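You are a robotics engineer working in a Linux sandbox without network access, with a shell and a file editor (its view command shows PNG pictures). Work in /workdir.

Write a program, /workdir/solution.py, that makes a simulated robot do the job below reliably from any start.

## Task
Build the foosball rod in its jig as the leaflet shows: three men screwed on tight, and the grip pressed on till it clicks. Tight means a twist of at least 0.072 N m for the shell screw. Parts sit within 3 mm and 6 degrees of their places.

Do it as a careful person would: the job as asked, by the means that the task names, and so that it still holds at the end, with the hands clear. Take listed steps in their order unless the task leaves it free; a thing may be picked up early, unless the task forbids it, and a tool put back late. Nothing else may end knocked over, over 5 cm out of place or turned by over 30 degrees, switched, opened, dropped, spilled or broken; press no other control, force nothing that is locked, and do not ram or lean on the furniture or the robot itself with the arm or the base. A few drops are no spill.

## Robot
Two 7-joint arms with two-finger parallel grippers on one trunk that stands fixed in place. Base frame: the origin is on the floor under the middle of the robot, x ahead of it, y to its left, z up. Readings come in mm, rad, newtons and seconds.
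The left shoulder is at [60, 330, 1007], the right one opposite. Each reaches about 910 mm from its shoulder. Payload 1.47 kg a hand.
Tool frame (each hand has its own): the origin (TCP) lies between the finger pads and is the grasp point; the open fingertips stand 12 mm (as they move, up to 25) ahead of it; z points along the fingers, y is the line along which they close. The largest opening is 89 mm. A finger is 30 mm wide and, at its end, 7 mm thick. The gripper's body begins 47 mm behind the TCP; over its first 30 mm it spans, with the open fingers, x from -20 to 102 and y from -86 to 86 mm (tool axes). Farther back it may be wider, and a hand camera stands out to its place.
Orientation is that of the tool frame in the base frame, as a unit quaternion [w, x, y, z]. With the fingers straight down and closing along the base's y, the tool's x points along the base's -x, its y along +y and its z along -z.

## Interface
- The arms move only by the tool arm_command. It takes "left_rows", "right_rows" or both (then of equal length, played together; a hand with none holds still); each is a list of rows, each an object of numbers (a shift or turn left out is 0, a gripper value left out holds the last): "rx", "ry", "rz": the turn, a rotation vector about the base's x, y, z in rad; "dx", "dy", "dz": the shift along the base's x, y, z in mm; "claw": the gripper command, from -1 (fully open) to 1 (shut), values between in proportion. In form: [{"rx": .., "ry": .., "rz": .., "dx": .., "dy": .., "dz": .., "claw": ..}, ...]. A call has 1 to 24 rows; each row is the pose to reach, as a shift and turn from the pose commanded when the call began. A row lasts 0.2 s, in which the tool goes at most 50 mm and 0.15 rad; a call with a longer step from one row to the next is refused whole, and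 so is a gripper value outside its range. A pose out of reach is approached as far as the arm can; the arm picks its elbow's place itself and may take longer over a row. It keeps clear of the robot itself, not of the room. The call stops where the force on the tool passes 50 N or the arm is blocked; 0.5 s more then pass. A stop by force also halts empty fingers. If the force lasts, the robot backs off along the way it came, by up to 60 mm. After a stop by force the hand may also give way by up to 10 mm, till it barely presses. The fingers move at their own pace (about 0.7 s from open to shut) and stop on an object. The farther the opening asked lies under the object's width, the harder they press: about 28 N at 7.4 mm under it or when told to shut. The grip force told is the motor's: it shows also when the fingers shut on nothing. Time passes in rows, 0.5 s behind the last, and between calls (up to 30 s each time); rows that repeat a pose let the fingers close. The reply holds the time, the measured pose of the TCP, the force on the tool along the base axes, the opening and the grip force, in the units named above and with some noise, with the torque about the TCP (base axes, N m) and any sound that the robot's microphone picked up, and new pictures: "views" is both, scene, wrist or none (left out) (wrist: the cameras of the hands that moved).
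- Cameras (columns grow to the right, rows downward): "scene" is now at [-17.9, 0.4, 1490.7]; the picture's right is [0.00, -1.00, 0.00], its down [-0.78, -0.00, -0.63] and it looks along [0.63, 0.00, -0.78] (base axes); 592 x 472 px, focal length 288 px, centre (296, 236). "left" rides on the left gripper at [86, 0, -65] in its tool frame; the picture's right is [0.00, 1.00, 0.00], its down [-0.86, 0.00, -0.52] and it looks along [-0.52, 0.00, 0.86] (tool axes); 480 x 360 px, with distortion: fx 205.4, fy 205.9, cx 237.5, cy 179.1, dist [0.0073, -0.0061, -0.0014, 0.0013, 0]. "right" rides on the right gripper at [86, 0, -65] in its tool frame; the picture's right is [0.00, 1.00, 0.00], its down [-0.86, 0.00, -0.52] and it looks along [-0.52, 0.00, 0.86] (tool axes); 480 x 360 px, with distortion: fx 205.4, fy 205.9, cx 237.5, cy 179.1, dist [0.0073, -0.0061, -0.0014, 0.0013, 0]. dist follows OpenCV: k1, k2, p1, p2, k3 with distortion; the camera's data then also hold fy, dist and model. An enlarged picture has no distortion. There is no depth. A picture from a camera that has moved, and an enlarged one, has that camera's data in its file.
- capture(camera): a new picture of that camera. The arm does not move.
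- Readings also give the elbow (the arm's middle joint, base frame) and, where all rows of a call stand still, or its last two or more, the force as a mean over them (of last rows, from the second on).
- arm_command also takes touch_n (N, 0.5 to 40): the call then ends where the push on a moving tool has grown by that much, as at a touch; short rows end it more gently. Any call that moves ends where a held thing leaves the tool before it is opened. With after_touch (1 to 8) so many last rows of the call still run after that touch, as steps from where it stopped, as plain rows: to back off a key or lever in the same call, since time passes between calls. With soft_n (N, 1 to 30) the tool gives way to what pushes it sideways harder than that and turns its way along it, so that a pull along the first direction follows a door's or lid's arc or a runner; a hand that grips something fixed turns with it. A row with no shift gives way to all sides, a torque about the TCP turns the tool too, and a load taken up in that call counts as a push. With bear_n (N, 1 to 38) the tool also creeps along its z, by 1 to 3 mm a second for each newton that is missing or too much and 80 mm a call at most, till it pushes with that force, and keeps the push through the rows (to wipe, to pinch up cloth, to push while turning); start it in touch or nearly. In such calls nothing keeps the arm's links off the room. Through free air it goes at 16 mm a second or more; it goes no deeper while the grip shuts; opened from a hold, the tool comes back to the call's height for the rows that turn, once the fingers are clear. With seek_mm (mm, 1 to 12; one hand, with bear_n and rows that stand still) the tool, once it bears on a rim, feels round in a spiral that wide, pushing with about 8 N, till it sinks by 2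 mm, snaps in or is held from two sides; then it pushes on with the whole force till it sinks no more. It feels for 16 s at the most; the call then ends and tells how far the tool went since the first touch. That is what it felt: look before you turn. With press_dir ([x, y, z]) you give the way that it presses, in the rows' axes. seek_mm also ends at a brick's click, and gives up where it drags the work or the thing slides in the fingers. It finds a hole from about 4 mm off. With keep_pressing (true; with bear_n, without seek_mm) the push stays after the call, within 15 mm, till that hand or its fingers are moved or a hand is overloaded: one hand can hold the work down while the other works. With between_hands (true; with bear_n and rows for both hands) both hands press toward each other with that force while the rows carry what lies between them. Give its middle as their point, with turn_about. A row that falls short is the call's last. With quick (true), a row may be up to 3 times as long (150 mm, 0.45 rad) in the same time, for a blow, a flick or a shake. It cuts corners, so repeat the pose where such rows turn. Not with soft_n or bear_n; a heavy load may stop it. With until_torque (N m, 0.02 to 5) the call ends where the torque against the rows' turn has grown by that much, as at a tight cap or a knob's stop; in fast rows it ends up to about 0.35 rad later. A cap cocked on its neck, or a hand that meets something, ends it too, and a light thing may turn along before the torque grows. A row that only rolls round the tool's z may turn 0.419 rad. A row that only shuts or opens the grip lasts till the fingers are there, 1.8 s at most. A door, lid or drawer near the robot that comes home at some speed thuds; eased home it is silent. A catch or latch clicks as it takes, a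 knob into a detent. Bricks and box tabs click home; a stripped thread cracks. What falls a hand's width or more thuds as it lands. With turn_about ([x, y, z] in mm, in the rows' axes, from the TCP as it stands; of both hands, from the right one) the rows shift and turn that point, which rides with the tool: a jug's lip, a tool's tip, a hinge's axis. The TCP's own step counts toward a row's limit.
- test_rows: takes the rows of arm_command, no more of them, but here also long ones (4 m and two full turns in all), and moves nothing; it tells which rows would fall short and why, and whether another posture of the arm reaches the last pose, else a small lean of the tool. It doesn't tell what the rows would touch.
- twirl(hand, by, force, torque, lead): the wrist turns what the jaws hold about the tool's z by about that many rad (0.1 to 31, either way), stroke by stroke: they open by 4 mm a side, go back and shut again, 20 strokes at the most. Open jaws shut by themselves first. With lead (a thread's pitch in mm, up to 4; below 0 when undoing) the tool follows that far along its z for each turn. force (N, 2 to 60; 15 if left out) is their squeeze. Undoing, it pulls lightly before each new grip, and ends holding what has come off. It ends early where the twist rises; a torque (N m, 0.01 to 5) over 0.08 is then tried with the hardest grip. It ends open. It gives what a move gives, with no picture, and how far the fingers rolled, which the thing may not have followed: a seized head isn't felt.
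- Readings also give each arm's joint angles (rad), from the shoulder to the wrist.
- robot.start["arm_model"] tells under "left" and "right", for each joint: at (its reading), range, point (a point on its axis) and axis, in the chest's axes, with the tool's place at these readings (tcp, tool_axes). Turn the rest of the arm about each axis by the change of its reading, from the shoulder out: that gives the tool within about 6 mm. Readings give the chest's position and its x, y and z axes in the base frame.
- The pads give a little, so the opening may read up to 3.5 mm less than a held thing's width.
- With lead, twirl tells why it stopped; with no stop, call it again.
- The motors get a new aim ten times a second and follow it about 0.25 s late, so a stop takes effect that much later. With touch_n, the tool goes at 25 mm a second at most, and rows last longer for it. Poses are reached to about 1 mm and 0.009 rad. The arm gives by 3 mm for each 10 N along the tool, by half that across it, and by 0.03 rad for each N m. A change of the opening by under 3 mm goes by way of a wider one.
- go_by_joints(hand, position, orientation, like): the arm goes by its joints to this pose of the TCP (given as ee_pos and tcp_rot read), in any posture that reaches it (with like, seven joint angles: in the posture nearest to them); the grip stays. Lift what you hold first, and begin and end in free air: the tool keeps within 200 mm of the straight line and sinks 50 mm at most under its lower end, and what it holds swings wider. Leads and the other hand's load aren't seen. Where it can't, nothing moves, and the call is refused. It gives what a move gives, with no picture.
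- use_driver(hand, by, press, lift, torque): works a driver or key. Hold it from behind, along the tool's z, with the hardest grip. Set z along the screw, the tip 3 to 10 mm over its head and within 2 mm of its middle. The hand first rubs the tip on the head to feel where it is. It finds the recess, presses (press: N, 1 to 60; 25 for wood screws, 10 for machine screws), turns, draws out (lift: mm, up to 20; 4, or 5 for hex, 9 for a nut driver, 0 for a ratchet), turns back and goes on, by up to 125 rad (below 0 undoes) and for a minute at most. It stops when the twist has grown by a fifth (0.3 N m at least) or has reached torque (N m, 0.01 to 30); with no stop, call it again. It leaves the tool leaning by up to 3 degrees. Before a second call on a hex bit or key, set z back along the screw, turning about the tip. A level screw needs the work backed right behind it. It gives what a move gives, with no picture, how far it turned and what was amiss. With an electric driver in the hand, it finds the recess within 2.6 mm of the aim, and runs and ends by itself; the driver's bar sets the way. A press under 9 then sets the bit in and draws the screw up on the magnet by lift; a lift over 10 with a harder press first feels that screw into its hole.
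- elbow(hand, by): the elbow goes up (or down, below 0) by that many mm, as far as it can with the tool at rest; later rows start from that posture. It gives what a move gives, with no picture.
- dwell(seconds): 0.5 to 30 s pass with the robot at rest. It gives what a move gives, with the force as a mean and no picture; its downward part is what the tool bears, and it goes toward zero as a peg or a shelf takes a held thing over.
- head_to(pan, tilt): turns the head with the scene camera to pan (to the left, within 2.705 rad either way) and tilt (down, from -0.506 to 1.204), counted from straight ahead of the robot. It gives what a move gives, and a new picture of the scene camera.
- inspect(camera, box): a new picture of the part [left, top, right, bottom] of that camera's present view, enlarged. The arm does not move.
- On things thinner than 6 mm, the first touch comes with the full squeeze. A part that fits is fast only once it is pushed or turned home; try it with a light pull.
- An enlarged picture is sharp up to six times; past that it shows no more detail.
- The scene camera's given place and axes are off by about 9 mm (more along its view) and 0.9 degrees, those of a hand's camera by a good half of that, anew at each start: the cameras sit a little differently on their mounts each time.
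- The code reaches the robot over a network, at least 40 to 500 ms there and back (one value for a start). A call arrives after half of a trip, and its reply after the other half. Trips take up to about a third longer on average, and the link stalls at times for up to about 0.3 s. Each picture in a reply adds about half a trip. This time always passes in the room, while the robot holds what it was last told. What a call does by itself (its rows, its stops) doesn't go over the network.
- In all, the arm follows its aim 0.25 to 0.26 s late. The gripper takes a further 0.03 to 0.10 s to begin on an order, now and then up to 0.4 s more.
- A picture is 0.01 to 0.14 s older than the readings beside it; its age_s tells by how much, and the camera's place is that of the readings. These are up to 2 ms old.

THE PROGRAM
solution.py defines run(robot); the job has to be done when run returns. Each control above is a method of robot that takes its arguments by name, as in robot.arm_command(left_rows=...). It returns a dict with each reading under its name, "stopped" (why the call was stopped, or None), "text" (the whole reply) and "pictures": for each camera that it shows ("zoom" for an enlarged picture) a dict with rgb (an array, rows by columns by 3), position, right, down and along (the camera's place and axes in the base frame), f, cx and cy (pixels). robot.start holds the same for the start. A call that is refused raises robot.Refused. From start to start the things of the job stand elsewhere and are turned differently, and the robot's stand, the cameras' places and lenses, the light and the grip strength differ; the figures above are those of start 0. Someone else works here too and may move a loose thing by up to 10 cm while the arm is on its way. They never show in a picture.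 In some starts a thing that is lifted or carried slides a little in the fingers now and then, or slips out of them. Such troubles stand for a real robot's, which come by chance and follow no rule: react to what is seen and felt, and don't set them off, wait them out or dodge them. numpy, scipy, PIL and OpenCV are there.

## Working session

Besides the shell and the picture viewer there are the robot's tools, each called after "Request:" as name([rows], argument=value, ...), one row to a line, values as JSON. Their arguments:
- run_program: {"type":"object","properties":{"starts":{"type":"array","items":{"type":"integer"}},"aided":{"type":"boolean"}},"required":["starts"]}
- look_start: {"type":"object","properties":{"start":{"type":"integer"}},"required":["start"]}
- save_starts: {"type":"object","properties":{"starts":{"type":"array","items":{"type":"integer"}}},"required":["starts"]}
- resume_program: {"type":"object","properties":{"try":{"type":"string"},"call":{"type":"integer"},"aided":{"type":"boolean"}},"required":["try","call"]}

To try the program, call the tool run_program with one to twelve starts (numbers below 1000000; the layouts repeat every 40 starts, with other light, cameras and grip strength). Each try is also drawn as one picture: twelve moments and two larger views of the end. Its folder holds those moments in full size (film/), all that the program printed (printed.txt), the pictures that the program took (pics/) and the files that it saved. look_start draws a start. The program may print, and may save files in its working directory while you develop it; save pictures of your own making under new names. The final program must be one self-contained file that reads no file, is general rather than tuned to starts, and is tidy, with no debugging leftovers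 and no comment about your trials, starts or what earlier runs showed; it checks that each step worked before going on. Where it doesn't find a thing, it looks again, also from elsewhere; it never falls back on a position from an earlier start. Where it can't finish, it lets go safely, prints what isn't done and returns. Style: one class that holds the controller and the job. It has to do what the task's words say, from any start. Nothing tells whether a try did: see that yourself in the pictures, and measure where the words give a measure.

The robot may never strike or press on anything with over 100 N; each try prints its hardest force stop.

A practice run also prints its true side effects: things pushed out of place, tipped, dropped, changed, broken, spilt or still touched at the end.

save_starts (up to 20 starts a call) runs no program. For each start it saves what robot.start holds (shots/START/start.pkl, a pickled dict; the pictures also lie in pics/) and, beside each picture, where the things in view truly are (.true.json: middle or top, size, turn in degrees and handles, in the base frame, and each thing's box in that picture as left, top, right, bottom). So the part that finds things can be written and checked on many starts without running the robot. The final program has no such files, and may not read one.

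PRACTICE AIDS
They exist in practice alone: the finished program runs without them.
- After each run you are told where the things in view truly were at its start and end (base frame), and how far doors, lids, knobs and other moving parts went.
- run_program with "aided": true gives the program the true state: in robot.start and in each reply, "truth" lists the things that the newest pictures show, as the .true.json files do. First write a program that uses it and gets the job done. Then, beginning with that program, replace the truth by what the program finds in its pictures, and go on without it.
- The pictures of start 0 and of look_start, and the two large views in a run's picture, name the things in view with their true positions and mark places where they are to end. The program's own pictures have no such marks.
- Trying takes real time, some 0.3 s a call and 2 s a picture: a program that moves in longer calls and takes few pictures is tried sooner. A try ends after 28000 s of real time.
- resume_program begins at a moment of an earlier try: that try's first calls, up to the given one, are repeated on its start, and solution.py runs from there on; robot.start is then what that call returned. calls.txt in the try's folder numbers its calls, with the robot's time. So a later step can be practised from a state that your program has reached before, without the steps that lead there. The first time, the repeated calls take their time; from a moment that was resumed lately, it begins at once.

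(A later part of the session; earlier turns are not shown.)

```bash
cd /workdir/dev; ls; wc -l p1_geo.py p2_models.py p3_core.py p4_job.py devwrap.py; cat p1_geo.py
```

```text
a1.py
a2.py
a3.py
a4.py
a5.py
a6.py
a7.py
a8.py
base.py
c1.py
cal26.pkl
devwrap.py
e1.py
e2.py
e3.py
geo.py
k2.py
k3.py
kin.py
lay.py
lg.py
m.png
m1.png
mk.sh
mont.py
off.py
p1_geo.py
p2_models.py
p2_v1.py
p3_core.py
p3_old.py
p3_v1.py
p4_job.py
p4_old.py
p4_v1.py
r1.py
s1.py
s10.py
s11.py
s12.py
s2.py
s3.py
s4.py
s5.py
s6.py
s7.py
s8.py
s9.py
t1.py
t2.py
t3.py
x1.py
x10.py
x11.py
x12.py
x13.py
x2.py
x3.py
x4.py
x5.py
x6.py
x7.py
x8.py
x9.py
xfull.py
  325 p1_geo.py
  417 p2_models.py
  382 p3_core.py
  599 p4_job.py
   89 devwrap.py
 1812 total
"""Builds the foosball rod: back shells, rod, front shells, screws, grip.

Lengths are in mm, angles in rad. A pose is a 4 x 4 matrix in the base frame.
"""
from functools import partial
from itertools import islice, product
from types import SimpleNamespace as Record

import cv2
import numpy as np
from scipy.optimize import least_squares
from scipy.spatial import ConvexHull, cKDTree
from scipy.spatial.transform import Rotation

# ------------------------------------------------------------------ geometry

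UP = np.array([0.0, 0.0, 1.0])


def turn(vector):
    return Rotation.from_rotvec(vector).as_matrix()


def turn_vector(matrix):
    return Rotation.from_matrix(matrix).as_rotvec()


def pose(position=(0, 0, 0), rotation=np.eye(3)):
    matrix = np.eye(4)
    matrix[:3, :3], matrix[:3, 3] = rotation, position
    return matrix


def flat(position, yaw):
    return pose(position, turn(UP * yaw))


def shifted(matrix, shift):
    return pose(matrix[:3, 3] + shift, matrix[:3, :3])


def inverse(matrix):
    return pose(-matrix[:3, :3].T @ matrix[:3, 3], matrix[:3, :3].T)


def apply(matrix, points):
    return np.asarray(points, float) @ matrix[:3, :3].T + matrix[:3, 3]


def yaw_of(matrix):
    return np.arctan2(matrix[1, 0], matrix[0, 0])


def unit(vector):
    return np.asarray(vector, float) / max(np.linalg.norm(vector), 1e-9)


def wrap(angle):
    return (angle + np.pi) % (2 * np.pi) - np.pi


def swing(a, b):
    """The smallest turn, as a vector, that takes direction a to direction b."""
    axis = np.cross(a, b)
    return unit(axis) * np.arctan2(np.linalg.norm(axis), np.dot(a, b))


def tool_axes(heading, lean=(0, 0, 0)):
    """Fingers down, the camera's side toward heading, then leaned by a turn."""
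    return turn(lean) @ turn(UP * heading) @ np.diag([1.0, -1.0, -1.0])


def heading_and_lean(rotation):
    lean = swing(-UP, rotation[:3, 2])
    return yaw_of(turn(-lean) @ rotation[:3, :3]), lean


def gap(a, b):
    """How far two poses lie apart; a turn counts as at an arm of 100 mm."""
    return np.linalg.norm(np.r_[a[:3, 3] - b[:3, 3], 100 * turn_vector(a[:3, :3] @ b[:3, :3].T)])


def corners(x, y, z):
    return np.array([(a, b, c) for a in x for b in y for c in z], float)


def ring(radius, count=16, phase=0.0):
    angles = phase + np.arange(count) * 2 * np.pi / count
    return radius * np.c_[np.cos(angles), np.sin(angles)]


def lathe(profile, count=16, phase=0.0):
    """Points of a body round the x axis, from pairs of (x, radius)."""
    return np.vstack([np.c_[np.full(count, x), ring(r, count, phase)] for x, r in profile])


# ------------------------------------------------------------------- cameras

def make_view(picture, mount_error=np.zeros(6)):
    """A picture with its camera, the camera's mounting error taken out."""
    axes = np.array([picture["right"], picture["down"], picture["along"]]).T
    axes = Rotation.from_matrix(axes).as_matrix()
    return Record(
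        picture=picture, rgb=picture["rgb"], hidden=[],
        position=np.array(picture["position"], float) + axes @ mount_error[:3],
        axes=axes @ turn(mount_error[3:]),
        f=np.array([picture["f"], picture.get("fy", picture["f"])]),
        centre=np.array([picture["cx"], picture["cy"]]) - 0.5,
        dist=np.array(picture.get("dist", np.zeros(5)), float))


def distortion(view, xy):
    k1, k2, p1, p2, _ = view.dist
    x, y = xy[..., 0], xy[..., 1]
    r2 = np.minimum(x * x + y * y, 3.0)
    radial = k1 * r2 + k2 * r2 * r2
    return np.stack([x * radial + 2 * p1 * x * y + p2 * (r2 + 2 * x * x),
                     y * radial + p1 * (r2 + 2 * y * y) + 2 * p2 * x * y], -1)


def project(view, points):
    local = (np.asarray(points, float) - view.position) @ view.axes
    xy = local[..., :2] / np.maximum(local[..., 2:], 1.0)
    if view.dist.any():
        xy = xy + distortion(view, xy)
    return xy * view.f + view.centre


def ray(view, pixel):
    seen = xy = (np.asarray(pixel, float) - view.centre) / view.f
    for _ in range(3):
        xy = seen - distortion(view, xy)
    return np.concatenate([xy, np.ones_like(xy[..., :1])], -1) @ view.axes.T


def at_height(view, pixel, z):
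    direction = ray(view, pixel)
    return view.position + direction * ((z - view.position[2]) / direction[..., 2:])


def in_picture(view, pixels, margin=2):
    size = np.array(view.rgb.shape[1::-1])
    return np.all((pixels >= margin) & (pixels <= size - 1 - margin), -1)


def pixels_per_mm(view, point):
    return view.f[0] / max((np.asarray(point) - view.position) @ view.axes[:, 2], 1.0)


def sample(image, pixels):
    pixels = np.clip(pixels, -1e4, 1e4).astype(np.float32)
    return cv2.remap(image, pixels[..., 0], pixels[..., 1], cv2.INTER_LINEAR,
                     borderMode=cv2.BORDER_REPLICATE)


def plan_grid(frame, half, step):
    """Points on a frame's xy plane: x grows with the columns, y with the rows."""
    x, y = (np.arange(-round(h / step), round(h / step) + 1) * step for h in half)
    x, y = np.meshgrid(x, y)
    return apply(frame, np.stack([x, y, np.zeros_like(x)], -1))


def plan_picture(views, grid):
    """The views' colours on a grid of points, and where any view sees them."""
    colours = np.zeros(grid.shape, np.float32)
    seen = np.zeros(grid.shape[:2], bool)
    for view in views:
        pixels = project(view, grid)
        shown = in_picture(view, pixels, 0) & ~seen
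        if view.hidden:
            shown &= sample(silhouette(view, view.hidden), pixels) == 0
        colours[shown] = sample(view.rgb, pixels)[shown]
        seen |= shown
    return colours, seen


def silhouette(view, bodies):
    """The pixels that convex bodies cover."""
    mask = np.zeros(view.rgb.shape[:2], np.uint8)
    for body in bodies:
        hull = cv2.convexHull(np.round(np.clip(project(view, body), -2e4, 2e4) * 8).astype(np.int32))
        cv2.fillConvexPoly(mask, hull, 255, shift=3)
    return mask


def redness(rgb):
    """High on the red plastic, also under glare; near zero on wood, steel and table."""
    rgb = rgb.astype(np.float32)
    return rgb[..., 0] - 2 * rgb[..., 1] + rgb[..., 2]


def colours_of(rgb):
    return 60 * np.log(rgb.astype(np.float32) + 30)


def whiteness(rgb):
    """High on steel and paper, low on all that is coloured or dark; on a logarithmic scale."""
    return 60 * np.log(rgb.min(-1).astype(np.float32) + 15)


def peak_offset(before, at, after):
    return 0.5 * (before - after) / np.minimum(before - 2 * at + after, -1e-6)


# --------------------------------------------------------------- outline fit

def edge_points(solid, pixels, spacing):
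    """Points along a closed chain of corners, with their outward normals."""
    points, normals = [], []
    middle = pixels.mean(0)
    for i in range(len(solid)):
        j = (i + 1) % len(solid)
        along = pixels[j] - pixels[i]
        length = np.linalg.norm(along)
        if length < 0.3 * spacing:
            continue
        normal = np.array([along[1], -along[0]]) / length
        normal *= np.sign(normal @ (pixels[i] - middle))
        count = int(min(max(1, round(length / spacing)), 80))
        share = (np.arange(count)[:, None] + 0.5) / count
        points.append(solid[i] + share * (solid[j] - solid[i]))
        normals.append(np.tile(normal, (count, 1)))
    if not points:
        return np.zeros((0, 3)), np.zeros((0, 2))
    return np.vstack(points), np.vstack(normals)


def depth_inside(hull, pixels):
    """How far each pixel lies inside a convex polygon (below 0 outside)."""
    along = np.roll(hull, -1, 0) - hull
    normals = np.c_[along[:, 1], -along[:, 0]]
    normals /= np.maximum(np.linalg.norm(normals, axis=1, keepdims=True), 1e-9)
    normals *= np.sign(((hull - hull.mean(0)) * normals).sum(1, keepdims=True))
    return ((hull * normals).sum(1) - pixels @ normals.T).min(1)


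def outline(view, model, place):
    """The model's visible border points (its own frame) and their normals in the picture."""
    scale = pixels_per_mm(view, place[:3, 3])
    spacing = max(model.spacing * scale, 2.0)
    hulls = []
    for part in model.parts + model.covers:
        pixels = project(view, apply(place, part))
        order = cv2.convexHull(pixels.astype(np.float32), returnPoints=False)[:, 0]
        hulls.append((part[order], pixels[order]))
    points, normals = [], []
    for i, (solid, hull) in enumerate(hulls[:len(model.parts)]):
        found, normal = edge_points(solid, hull, spacing)
        pixels = project(view, apply(place, found))
        keep = model.real(found)
        for j, (_, other) in enumerate(hulls):
            if j != i and len(other) > 2:
                keep &= depth_inside(other, pixels + normal * 0.8 * scale) < -0.3 * scale
        points.append(found[keep])
        normals.append(normal[keep])
    for mark in model.marks:
        if (view.position - apply(place, mark[0])) @ place[:3, 2] > 0:
            found, normal = edge_points(mark, project(view, apply(place, mark)), spacing / 2)
            points.append(found)
            normals.append(-normal)
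    points, normals = np.vstack(points), np.vstack(normals)
    pixels = project(view, apply(place, points))
    keep = in_picture(view, pixels, 3)
    if view.hidden and len(points):
        keep &= sample(silhouette(view, view.hidden), pixels[None])[0] == 0
    return points[keep], normals[keep]


def find_edges(image, pixels, normals, reach, least):
    """Along each normal: the offset of the steepest fall of the image, and whether it is clear."""
    steps = np.arange(-int(reach) - 2, int(reach) + 3, dtype=float)
    profiles = sample(image, pixels[:, None] + steps[None, :, None] * normals[:, None])
    fall = (profiles[:, :-2] - profiles[:, 2:]).reshape(len(pixels), len(steps) - 2, -1)
    fall = fall[..., 0] if fall.shape[2] == 1 else np.linalg.norm(fall, axis=2)
    steps = steps[1:-1]
    best = 1 + np.argmax((fall * (1 - 0.4 * np.abs(steps) / steps[-1]))[:, 1:-1], 1)
    before, at, after = (fall[np.arange(len(best)), best + k] for k in (-1, 0, 1))
    clear = (at > least) & (at >= 0.9 * np.maximum(before, after))
    return steps[best] + np.clip(peak_offset(before, at, after), -1, 1), clear


def fit_outline(views, model, guess, freedom, reaches=(4, 2, 1, 0.7)):
    """Fits a model's pose to its borders in the views.

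    freedom is the guess's uncertainty along and about the model's own axes.
    Gives the pose and the share of the border that was found where it belongs.
    """
    images = [cv2.GaussianBlur(model.channel(view.rgb), (0, 0), 1.0) for view in views]
    freedom, change = np.asarray(freedom, float), np.zeros(6)

    def placed(values):
        return guess @ pose(values[:3] * freedom[:3], turn(values[3:] * freedom[3:]))

    share = 0.0
    for reach in reaches:
        place, matches, total = placed(change), [], 0
        for view, image in zip(views, images):
            points, normals = outline(view, model, place)
            if not len(points):
                continue
            scale = pixels_per_mm(view, place[:3, 3])
            pixels = project(view, apply(place, points))
            offsets, clear = find_edges(image, pixels, normals, max(reach * scale, 2), model.contrast)
            targets = pixels + offsets[:, None] * normals
            matches.append((view, points[clear], normals[clear], targets[clear], scale))
            total += len(points)
        if sum(len(match[1]) for match in matches) < 10:
            return place, 0.0

        def misses(values):
            return np.concatenate([
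                ((project(view, apply(placed(values), points)) - targets) * normals).sum(1) / scale
                for view, points, normals, targets, scale in matches])

        for _ in range(4):
            miss = misses(change)
            slope = np.array([(misses(change + 1e-3 * e) - miss) / 1e-3 for e in np.eye(6)]).T
            weight = 1 / (1 + (miss / (0.25 * reach)) ** 2) / 0.4 ** 2
            change -= np.linalg.solve(slope.T @ (slope * weight[:, None]) + np.eye(6),
                                      slope.T @ (miss * weight) + change)
        grain = max(1 / match[4] for match in matches)
        share = np.sum(np.abs(misses(change)) < model.slack + 0.5 * grain) / total
    return placed(change), share
```

```bash
cd /workdir/dev; cat p2_models.py
```

```text
# ------------------------------------------------------- the jig and its parts
# The jig's frame: the origin is on the plate under the rod's axis, at the
# middle nest; x points from the men's feet to their heads, y to the rod's stop.

USUAL_HEIGHT = 760.0  # of the plate above the floor; only a first guess for the search
PLATE_THICK = 18.0
NESTS = (-190.0, 0.0, 190.0)
LABELS = np.array([(-87.0, y, 0.0) for y in NESTS])
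LABEL_SIZE = (11.0, 26.0)
STOP_FACE = 451.4
SHELL_THICK = 12.4
HOLE = np.array([-19.0, 0.0, SHELL_THICK])
ROD_LENGTH, ROD_RADIUS = 900.0, 8.0
ROD_ON_REST = np.array([121.0, 0.0, 2.0])
GRIP_LENGTH, GRIP_WIDTH, GRIP_DEPTH = 110.0, 31.0, 60.0
SCREW_LENGTH, HEAD_HEIGHT, HEAD_RADIUS, SHANK_RADIUS = 26.0, 4.0, 4.5, 2.5
TWIST = 0.13  # N m; well over the 0.072 that counts as tight
WIND_UP = 0.6  # N m for each rad that the hand gives while the screw stands still
TABLE = ((-213.0, 330.0), (-625.0, 625.0))
PLATE = ((-94.0, 56.0), (-245.0, 245.0))
FIXTURES = [  # x range, y range, top
    (*PLATE, 0.0),
    ((-25, 25), (245, 470), 0.0),
    ((-25, 25), (451, 470), 30.0),
    ((106, 136), (-284, 284), -10.0),
    ((100, 142), (256, 284), 6.0),
    ((100, 142), (-284, -256), 6.0),
    ((-164, -132), (72, 198), -4.0),
] + [((-36, 28), (y + a, y + b), 3.5) for y in NESTS for a, b in ((-23.5, -16.5), (16.5, 23.5))]
NAMES = {"back": "back shell", "front": "front shell", "rod": "rod", "screw": "screw", "grip": "grip",
         "driver": "screwdriver"}
ATTEMPTS, SWEEPS = 5, 6


def half_man(side):
    """The convex pieces of a shell: torso, head, legs and the black foot.

    The origin is on the rod's axis, x points to the head, z from back to front.
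    """
    rim = []
    for inset, z in ((0.0, 0.0), (0.0, SHELL_THICK - 0.5), (0.5, SHELL_THICK)):
        for x, y, radius, quarter in ((18.0, 11.05, 5.0, 0), (-27.0, 13.05, 3.0, 1)):
            for angle in (quarter + np.linspace(0, 1, 4)) * np.pi / 2:
                a, b = x + (radius - inset) * np.cos(angle), y + (radius - inset) * np.sin(angle)
                rim += [(a, b, z), (a, -b, z)]
    head = np.vstack([np.c_[ring(11.1 * np.cos(a), 24) + (32.4, 0), np.full(24, 10.5 * np.sin(a))]
                      for a in np.linspace(0, 1.4, 7)])
    legs = np.vstack([corners([-30], (-10.1, 10.1), (0, 5.3)), corners([-62], (-7.6, 7.6), (0, 5.3))])
    foot = corners((-77, -62), (-11, 11), (0, 6.5))
    return [part * (1, 1, side) for part in (np.array(rim), head, legs, foot)]


def make_model(parts, covers=(), marks=(), real=None, channel=redness, contrast=7.0, spacing=1.5, slack=0.4):
    """parts give the outline, covers only hide it, marks are light patches on the upper face."""
    return Record(parts=list(parts), covers=list(covers), marks=list(marks), channel=channel,
                  contrast=contrast, spacing=spacing, slack=slack,
                  real=real or (lambda points: np.ones(len(points), bool)))


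def off_groove(points):
    return (np.abs(points[:, 0]) > 9.5) | (np.abs(points[:, 2]) > 9.5)


def filled(points, step=3.0):
    """A cloud that covers the surface of a convex body."""
    hull = ConvexHull(points)
    cloud = []
    for a, b, c in points[hull.simplices]:
        count = int(max(np.linalg.norm(b - a), np.linalg.norm(c - a), np.linalg.norm(c - b)) / step) + 1
        i, j = np.nonzero(np.add.outer(np.arange(count + 1), np.arange(count + 1)) <= count)
        cloud.append(a + np.outer(i / count, b - a) + np.outer(j / count, c - a))
    cloud = np.vstack(cloud)
    return cloud[np.unique(np.round(cloud / step * 1.5), axis=0, return_index=True)[1]]


FRONT, BACK = half_man(1), half_man(-1)
STRIPE = np.array([(x, y, SHELL_THICK + 0.1) for x, y in ((0.9, -14.6), (8.1, -14.6), (8.1, 14.6), (0.9, 14.6))])
PEG = np.vstack([np.c_[ring(2.5, 8) + (16, 0), np.full(8, z)] for z in (0, 6)])
OCTAGON = GRIP_WIDTH / 2 / np.cos(np.pi / 8)
GRIP = lathe([(-55, OCTAGON - 2), (-53, OCTAGON), (53, OCTAGON), (55, OCTAGON - 2)], 8, np.pi / 8)
SCREW_HEAD = lathe([(22, HEAD_RADIUS), (24.7, HEAD_RADIUS), (26, 3.4)])
SCREW_SHANK = lathe([(0, 2.0), (0.6, SHANK_RADIUS), (22, SHANK_RADIUS)])
ROD = lathe([(-450, ROD_RADIUS), (450, ROD_RADIUS)], 12)
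BUMPER = lathe([(415, 11.5), (440, 11.5)], 24)
DRIVER_TIP, HANDLE_WIDTH = np.array([103.0, 0.0, 0.0]), 33.0
BLADE_END = [(88, 3), (99, 2.5), (103, 0.6)]
DRIVER = [lathe([(-102, 6), (-100, 12), (-96, 15.5), (-90, 16.6), (-60, 16.6), (-42, 15.8), (-20, 12.6)], 24),
          lathe([(-20, 12.6), (-9, 13.8), (-4, 12.6), (-1, 9.5), (0, 5)], 24),
          lathe([(0, 3), *BLADE_END], 12)]
BODIES = {"back": BACK + [PEG], "front": FRONT, "grip": [GRIP], "screw": [SCREW_HEAD, SCREW_SHANK],
          "rod": [ROD, BUMPER], "driver": DRIVER}
CLOUDS = {kind: np.vstack([filled(part, 6.0 if kind == "rod" else 3.0) for part in parts])
          for kind, parts in BODIES.items()}
FIXTURE_BODIES = [corners(x, y, (-PLATE_THICK, top)) for x, y, top in FIXTURES]
FIXTURE_CLOUD = np.vstack([filled(body, 5.0) for body in FIXTURE_BODIES])
LEAFLET = np.array([(x, y, z) for x, z in ((0, 0), (145, 0), (145, 268)) for y in (-213, 213)], float)
LEAFLET_CLOUD = filled(LEAFLET, 9.0)
MODELS = {
    "back": make_model(BACK[:3], [BACK[3], PEG], real=off_groove),
    "front": make_model(FRONT[:3], [FRONT[3]], [STRIPE], real=off_groove),
    "grip": make_model([GRIP]),
    "far screw": make_model([SCREW_HEAD, SCREW_SHANK], channel=whiteness, contrast=8.0, spacing=0.8),
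    "screw": make_model([SCREW_HEAD, SCREW_SHANK], channel=colours_of, contrast=8.0, spacing=0.8),
    "shank": make_model([SCREW_SHANK], [SCREW_HEAD], channel=colours_of, contrast=8.0, spacing=0.8),
    "driver": make_model(DRIVER, channel=colours_of, contrast=6.0, slack=1.0),
    "blade": make_model([lathe([(55, 3), *BLADE_END], 16)], [lathe([(0, 3), (55, 3)], 16)],
                        channel=colours_of, contrast=2.5, spacing=0.8),
    "bumper": make_model([BUMPER, lathe([(440, ROD_RADIUS), (449, ROD_RADIUS), (450, 7)], 24)],
                         [lathe([(300, ROD_RADIUS), (415, ROD_RADIUS)], 24)], channel=colours_of, contrast=6.0),
}
IN_HAND = {  # the model that shows how a thing sits in the fingers, how freely and how far it may have moved
    "screw": ("shank", (0.5, 0.6, 0.8, 0.001, 0.03, 0.03), 4),
    "driver": ("driver", (0.7, 0.8, 2.0, 0.001, 0.03, 0.015), 4),
    **{kind: (kind, (3, 0.3, 2, 0.005, 0.1, 0.005), 8) for kind in ("back", "front", "grip")},
}
STANDING = turn((0, -np.pi / 2, 0))
LYING = pose((0, 0, 0), turn((0, -0.09, 0)))
TIP_DOWN = pose((0, 0, 0), turn((0, 0.07, 0)))
RESTING_HEIGHT = {"back": SHELL_THICK, "front": 0.0, "grip": GRIP_WIDTH / 2, "driver": 13.0}


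def middle_of(thing):
    return apply(thing.pose, CLOUDS[thing.kind].mean(0))


def is_standing(place):
    return place[2, 0] > 0.9


# ------------------------------------------------------------------- the robot

HANDS = ("left", "right")
SIDE = {"left": 1.0, "right": -1.0}
CAMERAS = HANDS + ("scene",)
SHOULDER = {hand: np.array([60.0, 330.0 * SIDE[hand], 1007.0]) for hand in HANDS}
PARKING = {hand: np.array([300.0, 560.0 * SIDE[hand], 1060.0]) for hand in HANDS}
FULL_OPENING = 89.0
SWING_SAG = 50.0
FINGER_MARGIN = np.array([[-1.0], [1.0]])
WRIST_BACK, WRIST_ASIDE, ARM_REACH = 247.0, 76.0, 637.0


def make_row(start, goal, opening=None):
    values = np.r_[goal[:3, 3] - start[:3, 3], turn_vector(goal[:3, :3] @ start[:3, :3].T)]
    row = dict(zip(("dx", "dy", "dz", "rx", "ry", "rz"), values.tolist()))
    if opening is not None:
        row["claw"] = float(1 - 2 * opening / FULL_OPENING)
    return row


def finger_reach(opening):
    """How far the fingertips stand ahead of the TCP."""
    return np.interp(opening, [0, 16, 32, 45, 60, 75, 89], [24.6, 25.3, 24.8, 23.7, 21.3, 17.5, 12.4])


def finger_boxes(opening):
    """Low and high corners of the boxes that hold the fingers, in the tool's frame."""
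    tip, inner = finger_reach(opening), opening / 2
    boxes = []
    for width, thick, start, end in ((15, 7, 0, 38), (9, 13, 8, 38), (12, 24, 34, 75)):
        for side in (-1, 1):
            y = sorted((side * inner, side * (inner + thick)))
            boxes.append(((-width, y[0], tip - end), (width, y[1], tip - start)))
    return np.array(boxes, float)


def hand_boxes(opening):
    body = [((-22, -60, -80), (22, 60, -40)), ((-45, -45, -260), (45, 45, -75)),
            ((20, -45, -110), (110, 45, -47))]
    return np.concatenate([finger_boxes(opening), body])


def box_corners(box):
    return corners(*np.transpose(box))


def box_clearance(boxes, points):
    """The least distance from the points to the boxes; below 0 where one is inside."""
    if not len(points):
        return 99.0
    beyond = np.maximum(boxes[:, None, 0] - points, points - boxes[:, None, 1])
    return float((np.linalg.norm(np.maximum(beyond, 0), axis=2) + np.minimum(beyond.max(2), 0)).min())


# ---------------------------------------------------------------- recognition

def find_label(view, frame, window, step):
    """The pixel at the middle of the FOOT label that lies near the frame's origin, or None."""
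    half = np.array(LABEL_SIZE) / 2
    size, rim = np.round(2 * half[::-1] / step).astype(int), int(round(1.5 / step))
    pattern = np.zeros(size + 2 * rim, np.float32)
    pattern[rim:-rim, rim:-rim] = 1
    matches = []
    for height in np.arange(-(window // 8), window // 8 + 1) * 6:
        grid = plan_grid(shifted(frame, UP * height), half + window + 3, step)
        colours, seen = plan_picture([view], grid)
        white = cv2.morphologyEx(colours.min(2), cv2.MORPH_CLOSE, np.ones((rim * 3 // 4 * 2 + 1,) * 2, np.uint8))
        _, score, _, (column, row) = cv2.minMaxLoc(cv2.matchTemplate(white, pattern, cv2.TM_CCOEFF_NORMED))
        if seen[row:row + pattern.shape[0], column:column + pattern.shape[1]].all():
            matches.append((score, grid[0, 0], white, column + rim, row + rim))
    if not matches or max(match[0] for match in matches) < 0.65:
        return None
    _, origin, white, column, row = max(matches, key=lambda match: match[0])

    def edge(profile, guess):
        """Where the profile falls fastest near the guess."""
        fall = -np.gradient(cv2.GaussianBlur(profile[None], (0, 0), 1.0)[0])
        low = max(guess - rim + 1, 1)
        k = low + int(np.argmax(fall[low:min(guess + rim - 1, len(fall) - 1)]))
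        return step * (k + np.clip(peak_offset(*fall[k - 1:k + 2]), -1, 1))

    # The label's near edge is not used: the plate's bright rim runs beside it.
    x = edge(white[row + rim // 2:row + size[0] - rim // 2].mean(0), column + size[1]) - half[0]
    along = white[:, column + rim:column + size[1] - rim].mean(1)
    first, last = edge(-along, row), edge(along, row + size[0])
    if abs(last - first - LABEL_SIZE[1]) > 1.0 + 1.5 / pixels_per_mm(view, frame[:3, 3]):
        return None
    return project(view, origin + frame[:3, :3] @ (x, (first + last) / 2, 0))


def turned_patterns(pattern, count, span=2 * np.pi):
    """A square pattern turned about its middle, with each turn's angle."""
    middle = (pattern.shape[0] - 1) / 2
    for angle in (np.arange(count) - count // 2) * span / count:
        matrix = cv2.getRotationMatrix2D((middle, middle), -np.degrees(angle), 1.0)
        yield angle, cv2.warpAffine(pattern, matrix, pattern.shape)


def best_matches(image, pattern, count, span=2 * np.pi):
    """For each pixel the best score of the turned pattern there, and that turn."""
    best, angles = np.full(image.shape, -np.inf, np.float32), np.zeros(image.shape)
    for angle, turned in turned_patterns(pattern, count, span):
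        score = cv2.filter2D(image, -1, turned, borderType=cv2.BORDER_CONSTANT)
        angles[score > best] = angle
        best = np.maximum(best, score)
    return best, angles


def footprint(parts, radius, step, margin, holes=()):
    """A pattern that sums to 1 on the parts' plan and counts a margin round it against it."""
    size = int(radius / step)
    mask = np.zeros((2 * size + 1, 2 * size + 1), np.uint8)
    for value, bodies in ((1, parts), (0, holes)):
        for body in bodies:
            hull = cv2.convexHull(np.round((body[:, :2] / step + size) * 16).astype(np.int32))
            cv2.fillConvexPoly(mask, hull, value, shift=4)
    around = cv2.dilate(mask, np.ones((3, 3), np.uint8), iterations=round(margin / step)) - mask
    return (mask / mask.sum() - 0.5 * around / around.sum()).astype(np.float32)


def find_jig(view, height):
    """A first pose of the jig, from its wooden outline in the scene picture."""
    step = 4.0
    grid = plan_grid(flat((650, 0, height), 0), (500, 900), step)
    colours, _ = plan_picture([view], grid)
    red, green, blue = np.moveaxis(colours, 2, 0)
    wood = ((green > 1.25 * blue) & (red > green) & (red < 1.7 * green) & (green > 50)).astype(np.float32)
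    pattern = footprint([corners(x, y, [0]) for x, y, _ in FIXTURES[:2]], 500, step, 16)
    score, angles = best_matches(wood, pattern, 41, 1.2)
    best = np.unravel_index(np.argmax(score), score.shape)
    return flat(grid[best], angles[best]) if score[best] > 0.45 else None


def has_stripe(views, place):
    points = apply(place, corners((3, 4.5, 6), np.linspace(-10, 10, 6), [SHELL_THICK]))
    beside = apply(place, corners((-9, -6), np.linspace(-10, 10, 6), [SHELL_THICK]))
    stripe, seen = plan_picture(views, points[None])
    face, face_seen = plan_picture(views, beside[None])
    if not (seen.any() and face_seen.any()):
        return False
    return bool(np.median(stripe[seen][:, 1]) > 1.2 * np.median(face[face_seen][:, 1]) + 15
                and np.median(redness(stripe)[seen]) < 0.5 * np.median(redness(face)[face_seen]))


def find_red_parts(views, frame, half, support):
    """The shells and grips that lie round a frame's origin; support gives the height under a point."""
    step = 2.0
    grid = plan_grid(shifted(frame, UP * 8), half, step)
    colours, _ = plan_picture(views, grid)
    red = np.clip((redness(colours) - 15) / 25, 0, 1) * (colours[..., 1] - colours[..., 2] < 0.22 * colours[..., 0])
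    red = red.astype(np.float32)
    guesses = []
    for shape, parts in (("shell", BACK[:3]), ("grip", [GRIP])):
        score, angles = best_matches(red, footprint(parts, 76, step, 8), 36)
        peaks = (score > 0.5) & (score == cv2.dilate(score, np.ones((9, 9), np.uint8)))
        guesses += [(score[i], shape, grid[i], angles[i] + yaw_of(frame)) for i in zip(*np.nonzero(peaks))]
    found = []
    for _, shape, point, yaw in sorted(guesses, key=lambda guess: -guess[0])[:40]:
        body = apply(flat(point, yaw), (-5, 0, 0))
        if any(thing.share > 0.8 and thing.tree.query(body)[0] < 14 for thing in found):
            continue
        showing = [view for view in views if in_picture(view, project(view, point), -20)]
        for kind in ("grip",) if shape == "grip" else ("back", "front"):
            z = support(point) + RESTING_HEIGHT[kind]
            middle = z + (SHELL_THICK / 2 - RESTING_HEIGHT[kind]) * (shape == "shell")
            start = at_height(showing[0], project(showing[0], point), middle) if showing else point
            place, share = fit_outline(showing, MODELS[kind], flat((*start[:2], z), yaw),
                                       (10, 10, 0.1, 0.001, 0.001, 0.2), (7, 4, 2, 1))
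            if share > 0.5 and (kind == "grip" or has_stripe(showing, flat(
                    (*place[:2, 3], support(point)), yaw_of(place))) == (kind == "front")):
                found.append(Record(kind=kind, pose=place, share=share, tree=cKDTree(apply(place, CLOUDS[kind]))))
    things = []
    for thing in sorted(found, key=lambda thing: -thing.share):
        core = apply(thing.pose, [(x, 0, 0) for x in (-40, -20, 0, 20)])
        if all(np.sum(other.tree.query(core)[0] < 16) < 2 for other in things):
            things.append(thing)
    return [Record(kind=thing.kind, pose=thing.pose, share=thing.share, done=False) for thing in things]


def bodies_of(kind, place):
    return [apply(place, body) for body in BODIES[kind]]


def fit_screw(view, blob, floor):
    """The pose of a standing or lying screw that covers a patch of pixels best, and how well."""
    pixels = np.argwhere(blob)[:, ::-1]
    points = at_height(view, pixels, floor + 3)
    axis = np.linalg.svd(points - points.mean(0), full_matrices=False)[2][0]
    guesses = [(pose(at_height(view, pixels.mean(0), floor + 16) - UP * 16, STANDING),
                (0.01, 1.5, 1.5, 0.001, 0.001, 0.001), 0.08)]
    for way in (axis, -axis):
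        lying = flat(points.mean(0) - 14.5 * way - UP * 0.5, np.arctan2(way[1], way[0])) @ LYING
        guesses.append((lying, (2, 2, 0.01, 0.001, 0.001, 0.15), 0.0))
    fits = []
    for guess, freedom, bonus in guesses:
        place, _ = fit_outline([view], MODELS["far screw"], guess, freedom, (1.5, 1))
        cover = silhouette(view, bodies_of("screw", place)) > 0
        fits.append((place, np.sum(cover & blob) / np.sum(cover | blob) + bonus))
    return max(fits, key=lambda fit: fit[1])


def find_screws(views, frame, half, support, known):
    """The screws round a frame's origin, the likeliest first; known are the bodies of other things."""
    found = []
    for view in views:
        scale = pixels_per_mm(view, at_height(view, np.array(view.rgb.shape[1::-1]) / 2, frame[2, 3]))
        white = cv2.GaussianBlur(whiteness(view.rgb), (0, 0), 0.5 * scale)
        wide, narrow = (cv2.getStructuringElement(cv2.MORPH_ELLIPSE, (round(radius * scale) * 2 + 1,) * 2)
                        for radius in (7, 2))
        relief = cv2.morphologyEx(cv2.morphologyEx(white, cv2.MORPH_CLOSE, narrow), cv2.MORPH_TOPHAT, wide)
        bright = (relief > np.maximum(22, 0.5 * cv2.dilate(relief, narrow))).astype(np.uint8)
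        bright[silhouette(view, view.hidden + known) > 0] = 0
        _, labels, stats, middles = cv2.connectedComponentsWithStats(bright)
        areas = stats[:, cv2.CC_STAT_AREA] / scale ** 2
        for label in np.nonzero((areas > 30) & (areas < 320))[0]:
            point, blob = at_height(view, middles[label], frame[2, 3] + 10), labels == label
            if np.any(np.abs(apply(inverse(frame), point)[:2]) > half):
                continue
            mask = blob.astype(np.uint8)
            around = cv2.dilate(mask, wide) > cv2.dilate(mask, narrow)
            red, _, blue = view.rgb[blob].mean(0)
            if red < 1.6 * blue and np.percentile(white[around], 80) < np.median(white[blob]) - 25:
                place, share = fit_screw(view, blob, support(point))
                if share > 0.45:
                    found.append(Record(kind="screw", pose=place, share=share, done=False))
    screws = []
    for screw in sorted(found, key=lambda screw: -screw.share):
        if all(np.linalg.norm(middle_of(screw) - middle_of(other)) > 9 for other in screws):
            screws.append(screw)
    return screws


def off_table(views, grid, size):
    """Where a patch of at least this many cells lacks the table's tint."""
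    colours, seen = plan_picture(views, grid)
    tint = np.log((colours[..., 2] + 8) / (colours[..., 0] + 8))
    odd = seen & (tint < 0.4 * np.percentile(tint[seen], 70))
    return cv2.morphologyEx(odd.astype(np.uint8), cv2.MORPH_OPEN, np.ones((size, size), np.uint8)) > 0


def find_leaflet(views, table):
    """The pose of the leaflet's stand behind the rod's rest, from its lower edge, or None."""
    grid = plan_grid(table @ pose((246, 0, 0)), (84, 450), 3.0)
    paper = off_table(views, grid, 7)
    rows = max(np.split(np.arange(len(paper)), np.nonzero(paper.sum(1) < 8)[0]), key=len)[1:]
    if len(rows) < 100:
        return None
    edge = apply(inverse(table), grid[rows, paper[rows].argmax(1)])
    inner = edge[len(edge) // 5:-len(edge) // 5]
    slope, offset = np.polyfit(inner[:, 1], inner[:, 0], 1)
    along = edge[edge[:, 0] < offset + slope * edge[:, 1] + 12, 1]
    half = LEAFLET[:, 1].max() / np.hypot(1, slope)
    y = along.max() - half if slope > 0 else along.min() + half
    return table @ flat((offset + slope * y, y, 0), -np.arctan(slope))


def find_drivers(views, frame, half, support):
    """The screwdriver, told by its handle's orange ends and dark middle; a list of one or none."""
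    step, turns = 3.0, 72
    grid = plan_grid(shifted(frame, UP * 20), half, step)
    colours, seen = plan_picture(views, grid)
    red, green, blue = np.moveaxis(colours, 2, 0)
    orange = (red > 1.55 * green) & (red > 2 * blue) & (green - blue > 0.12 * red)
    dark = off_table(views, grid, 1) & (colours.max(2) < np.median(colours.max(2)[seen])) & (red < 1.7 * blue)
    ends, middle = ([corners(x, (-y, y), [0]) for x, y in spans]
                    for spans in ([((-49, -35), 13), ((27, 49), 12)], [((-31, 22), 14)]))
    scores = np.array([[cv2.filter2D(mask.astype(np.float32), -1, turned)
                        for _, turned in turned_patterns(footprint(parts, 63, step, 9), turns)]
                       for mask, parts in ((orange, ends), (dark, middle))])
    score = np.sqrt(np.maximum(scores, 0).prod(0))
    index, row, column = np.unravel_index(np.argmax(score), score.shape)
    point, yaw = grid[row, column], 2 * np.pi * index / turns + yaw_of(frame)
    fits = [fit_outline(views, MODELS["driver"],
                        flat((*point[:2], support(point) + RESTING_HEIGHT["driver"]), way) @ pose((51, 0, 0)) @ TIP_DOWN,
                        (8, 8, 0.1, 0.001, 0.001, 0.1), (8, 4, 2, 1)) for way in (yaw, yaw + np.pi)]
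    place, share = max(fits, key=lambda fit: fit[1])
    return [Record(kind="driver", pose=place, share=share, done=False)] if score.max() > 0.25 and share > 0.5 else []


def find_clutter(views, table, known):
    """Points of whatever else lies on the table."""
    height = 32.0
    grid = plan_grid(table @ pose((*np.mean(TABLE, 1), height / 2)), np.ptp(TABLE, axis=1) / 2 - 12, 3.0)
    margin = corners((-5, 5), (-5, 5), [0])
    grown = [(body[:, None] + margin).reshape(-1, 3) for body in known]
    points = grid[off_table([Record(**{**vars(view), "hidden": grown}) for view in views], grid, 4)]
    return np.vstack([points + UP * z for z in (-height / 4, height / 8, height / 2)])
```

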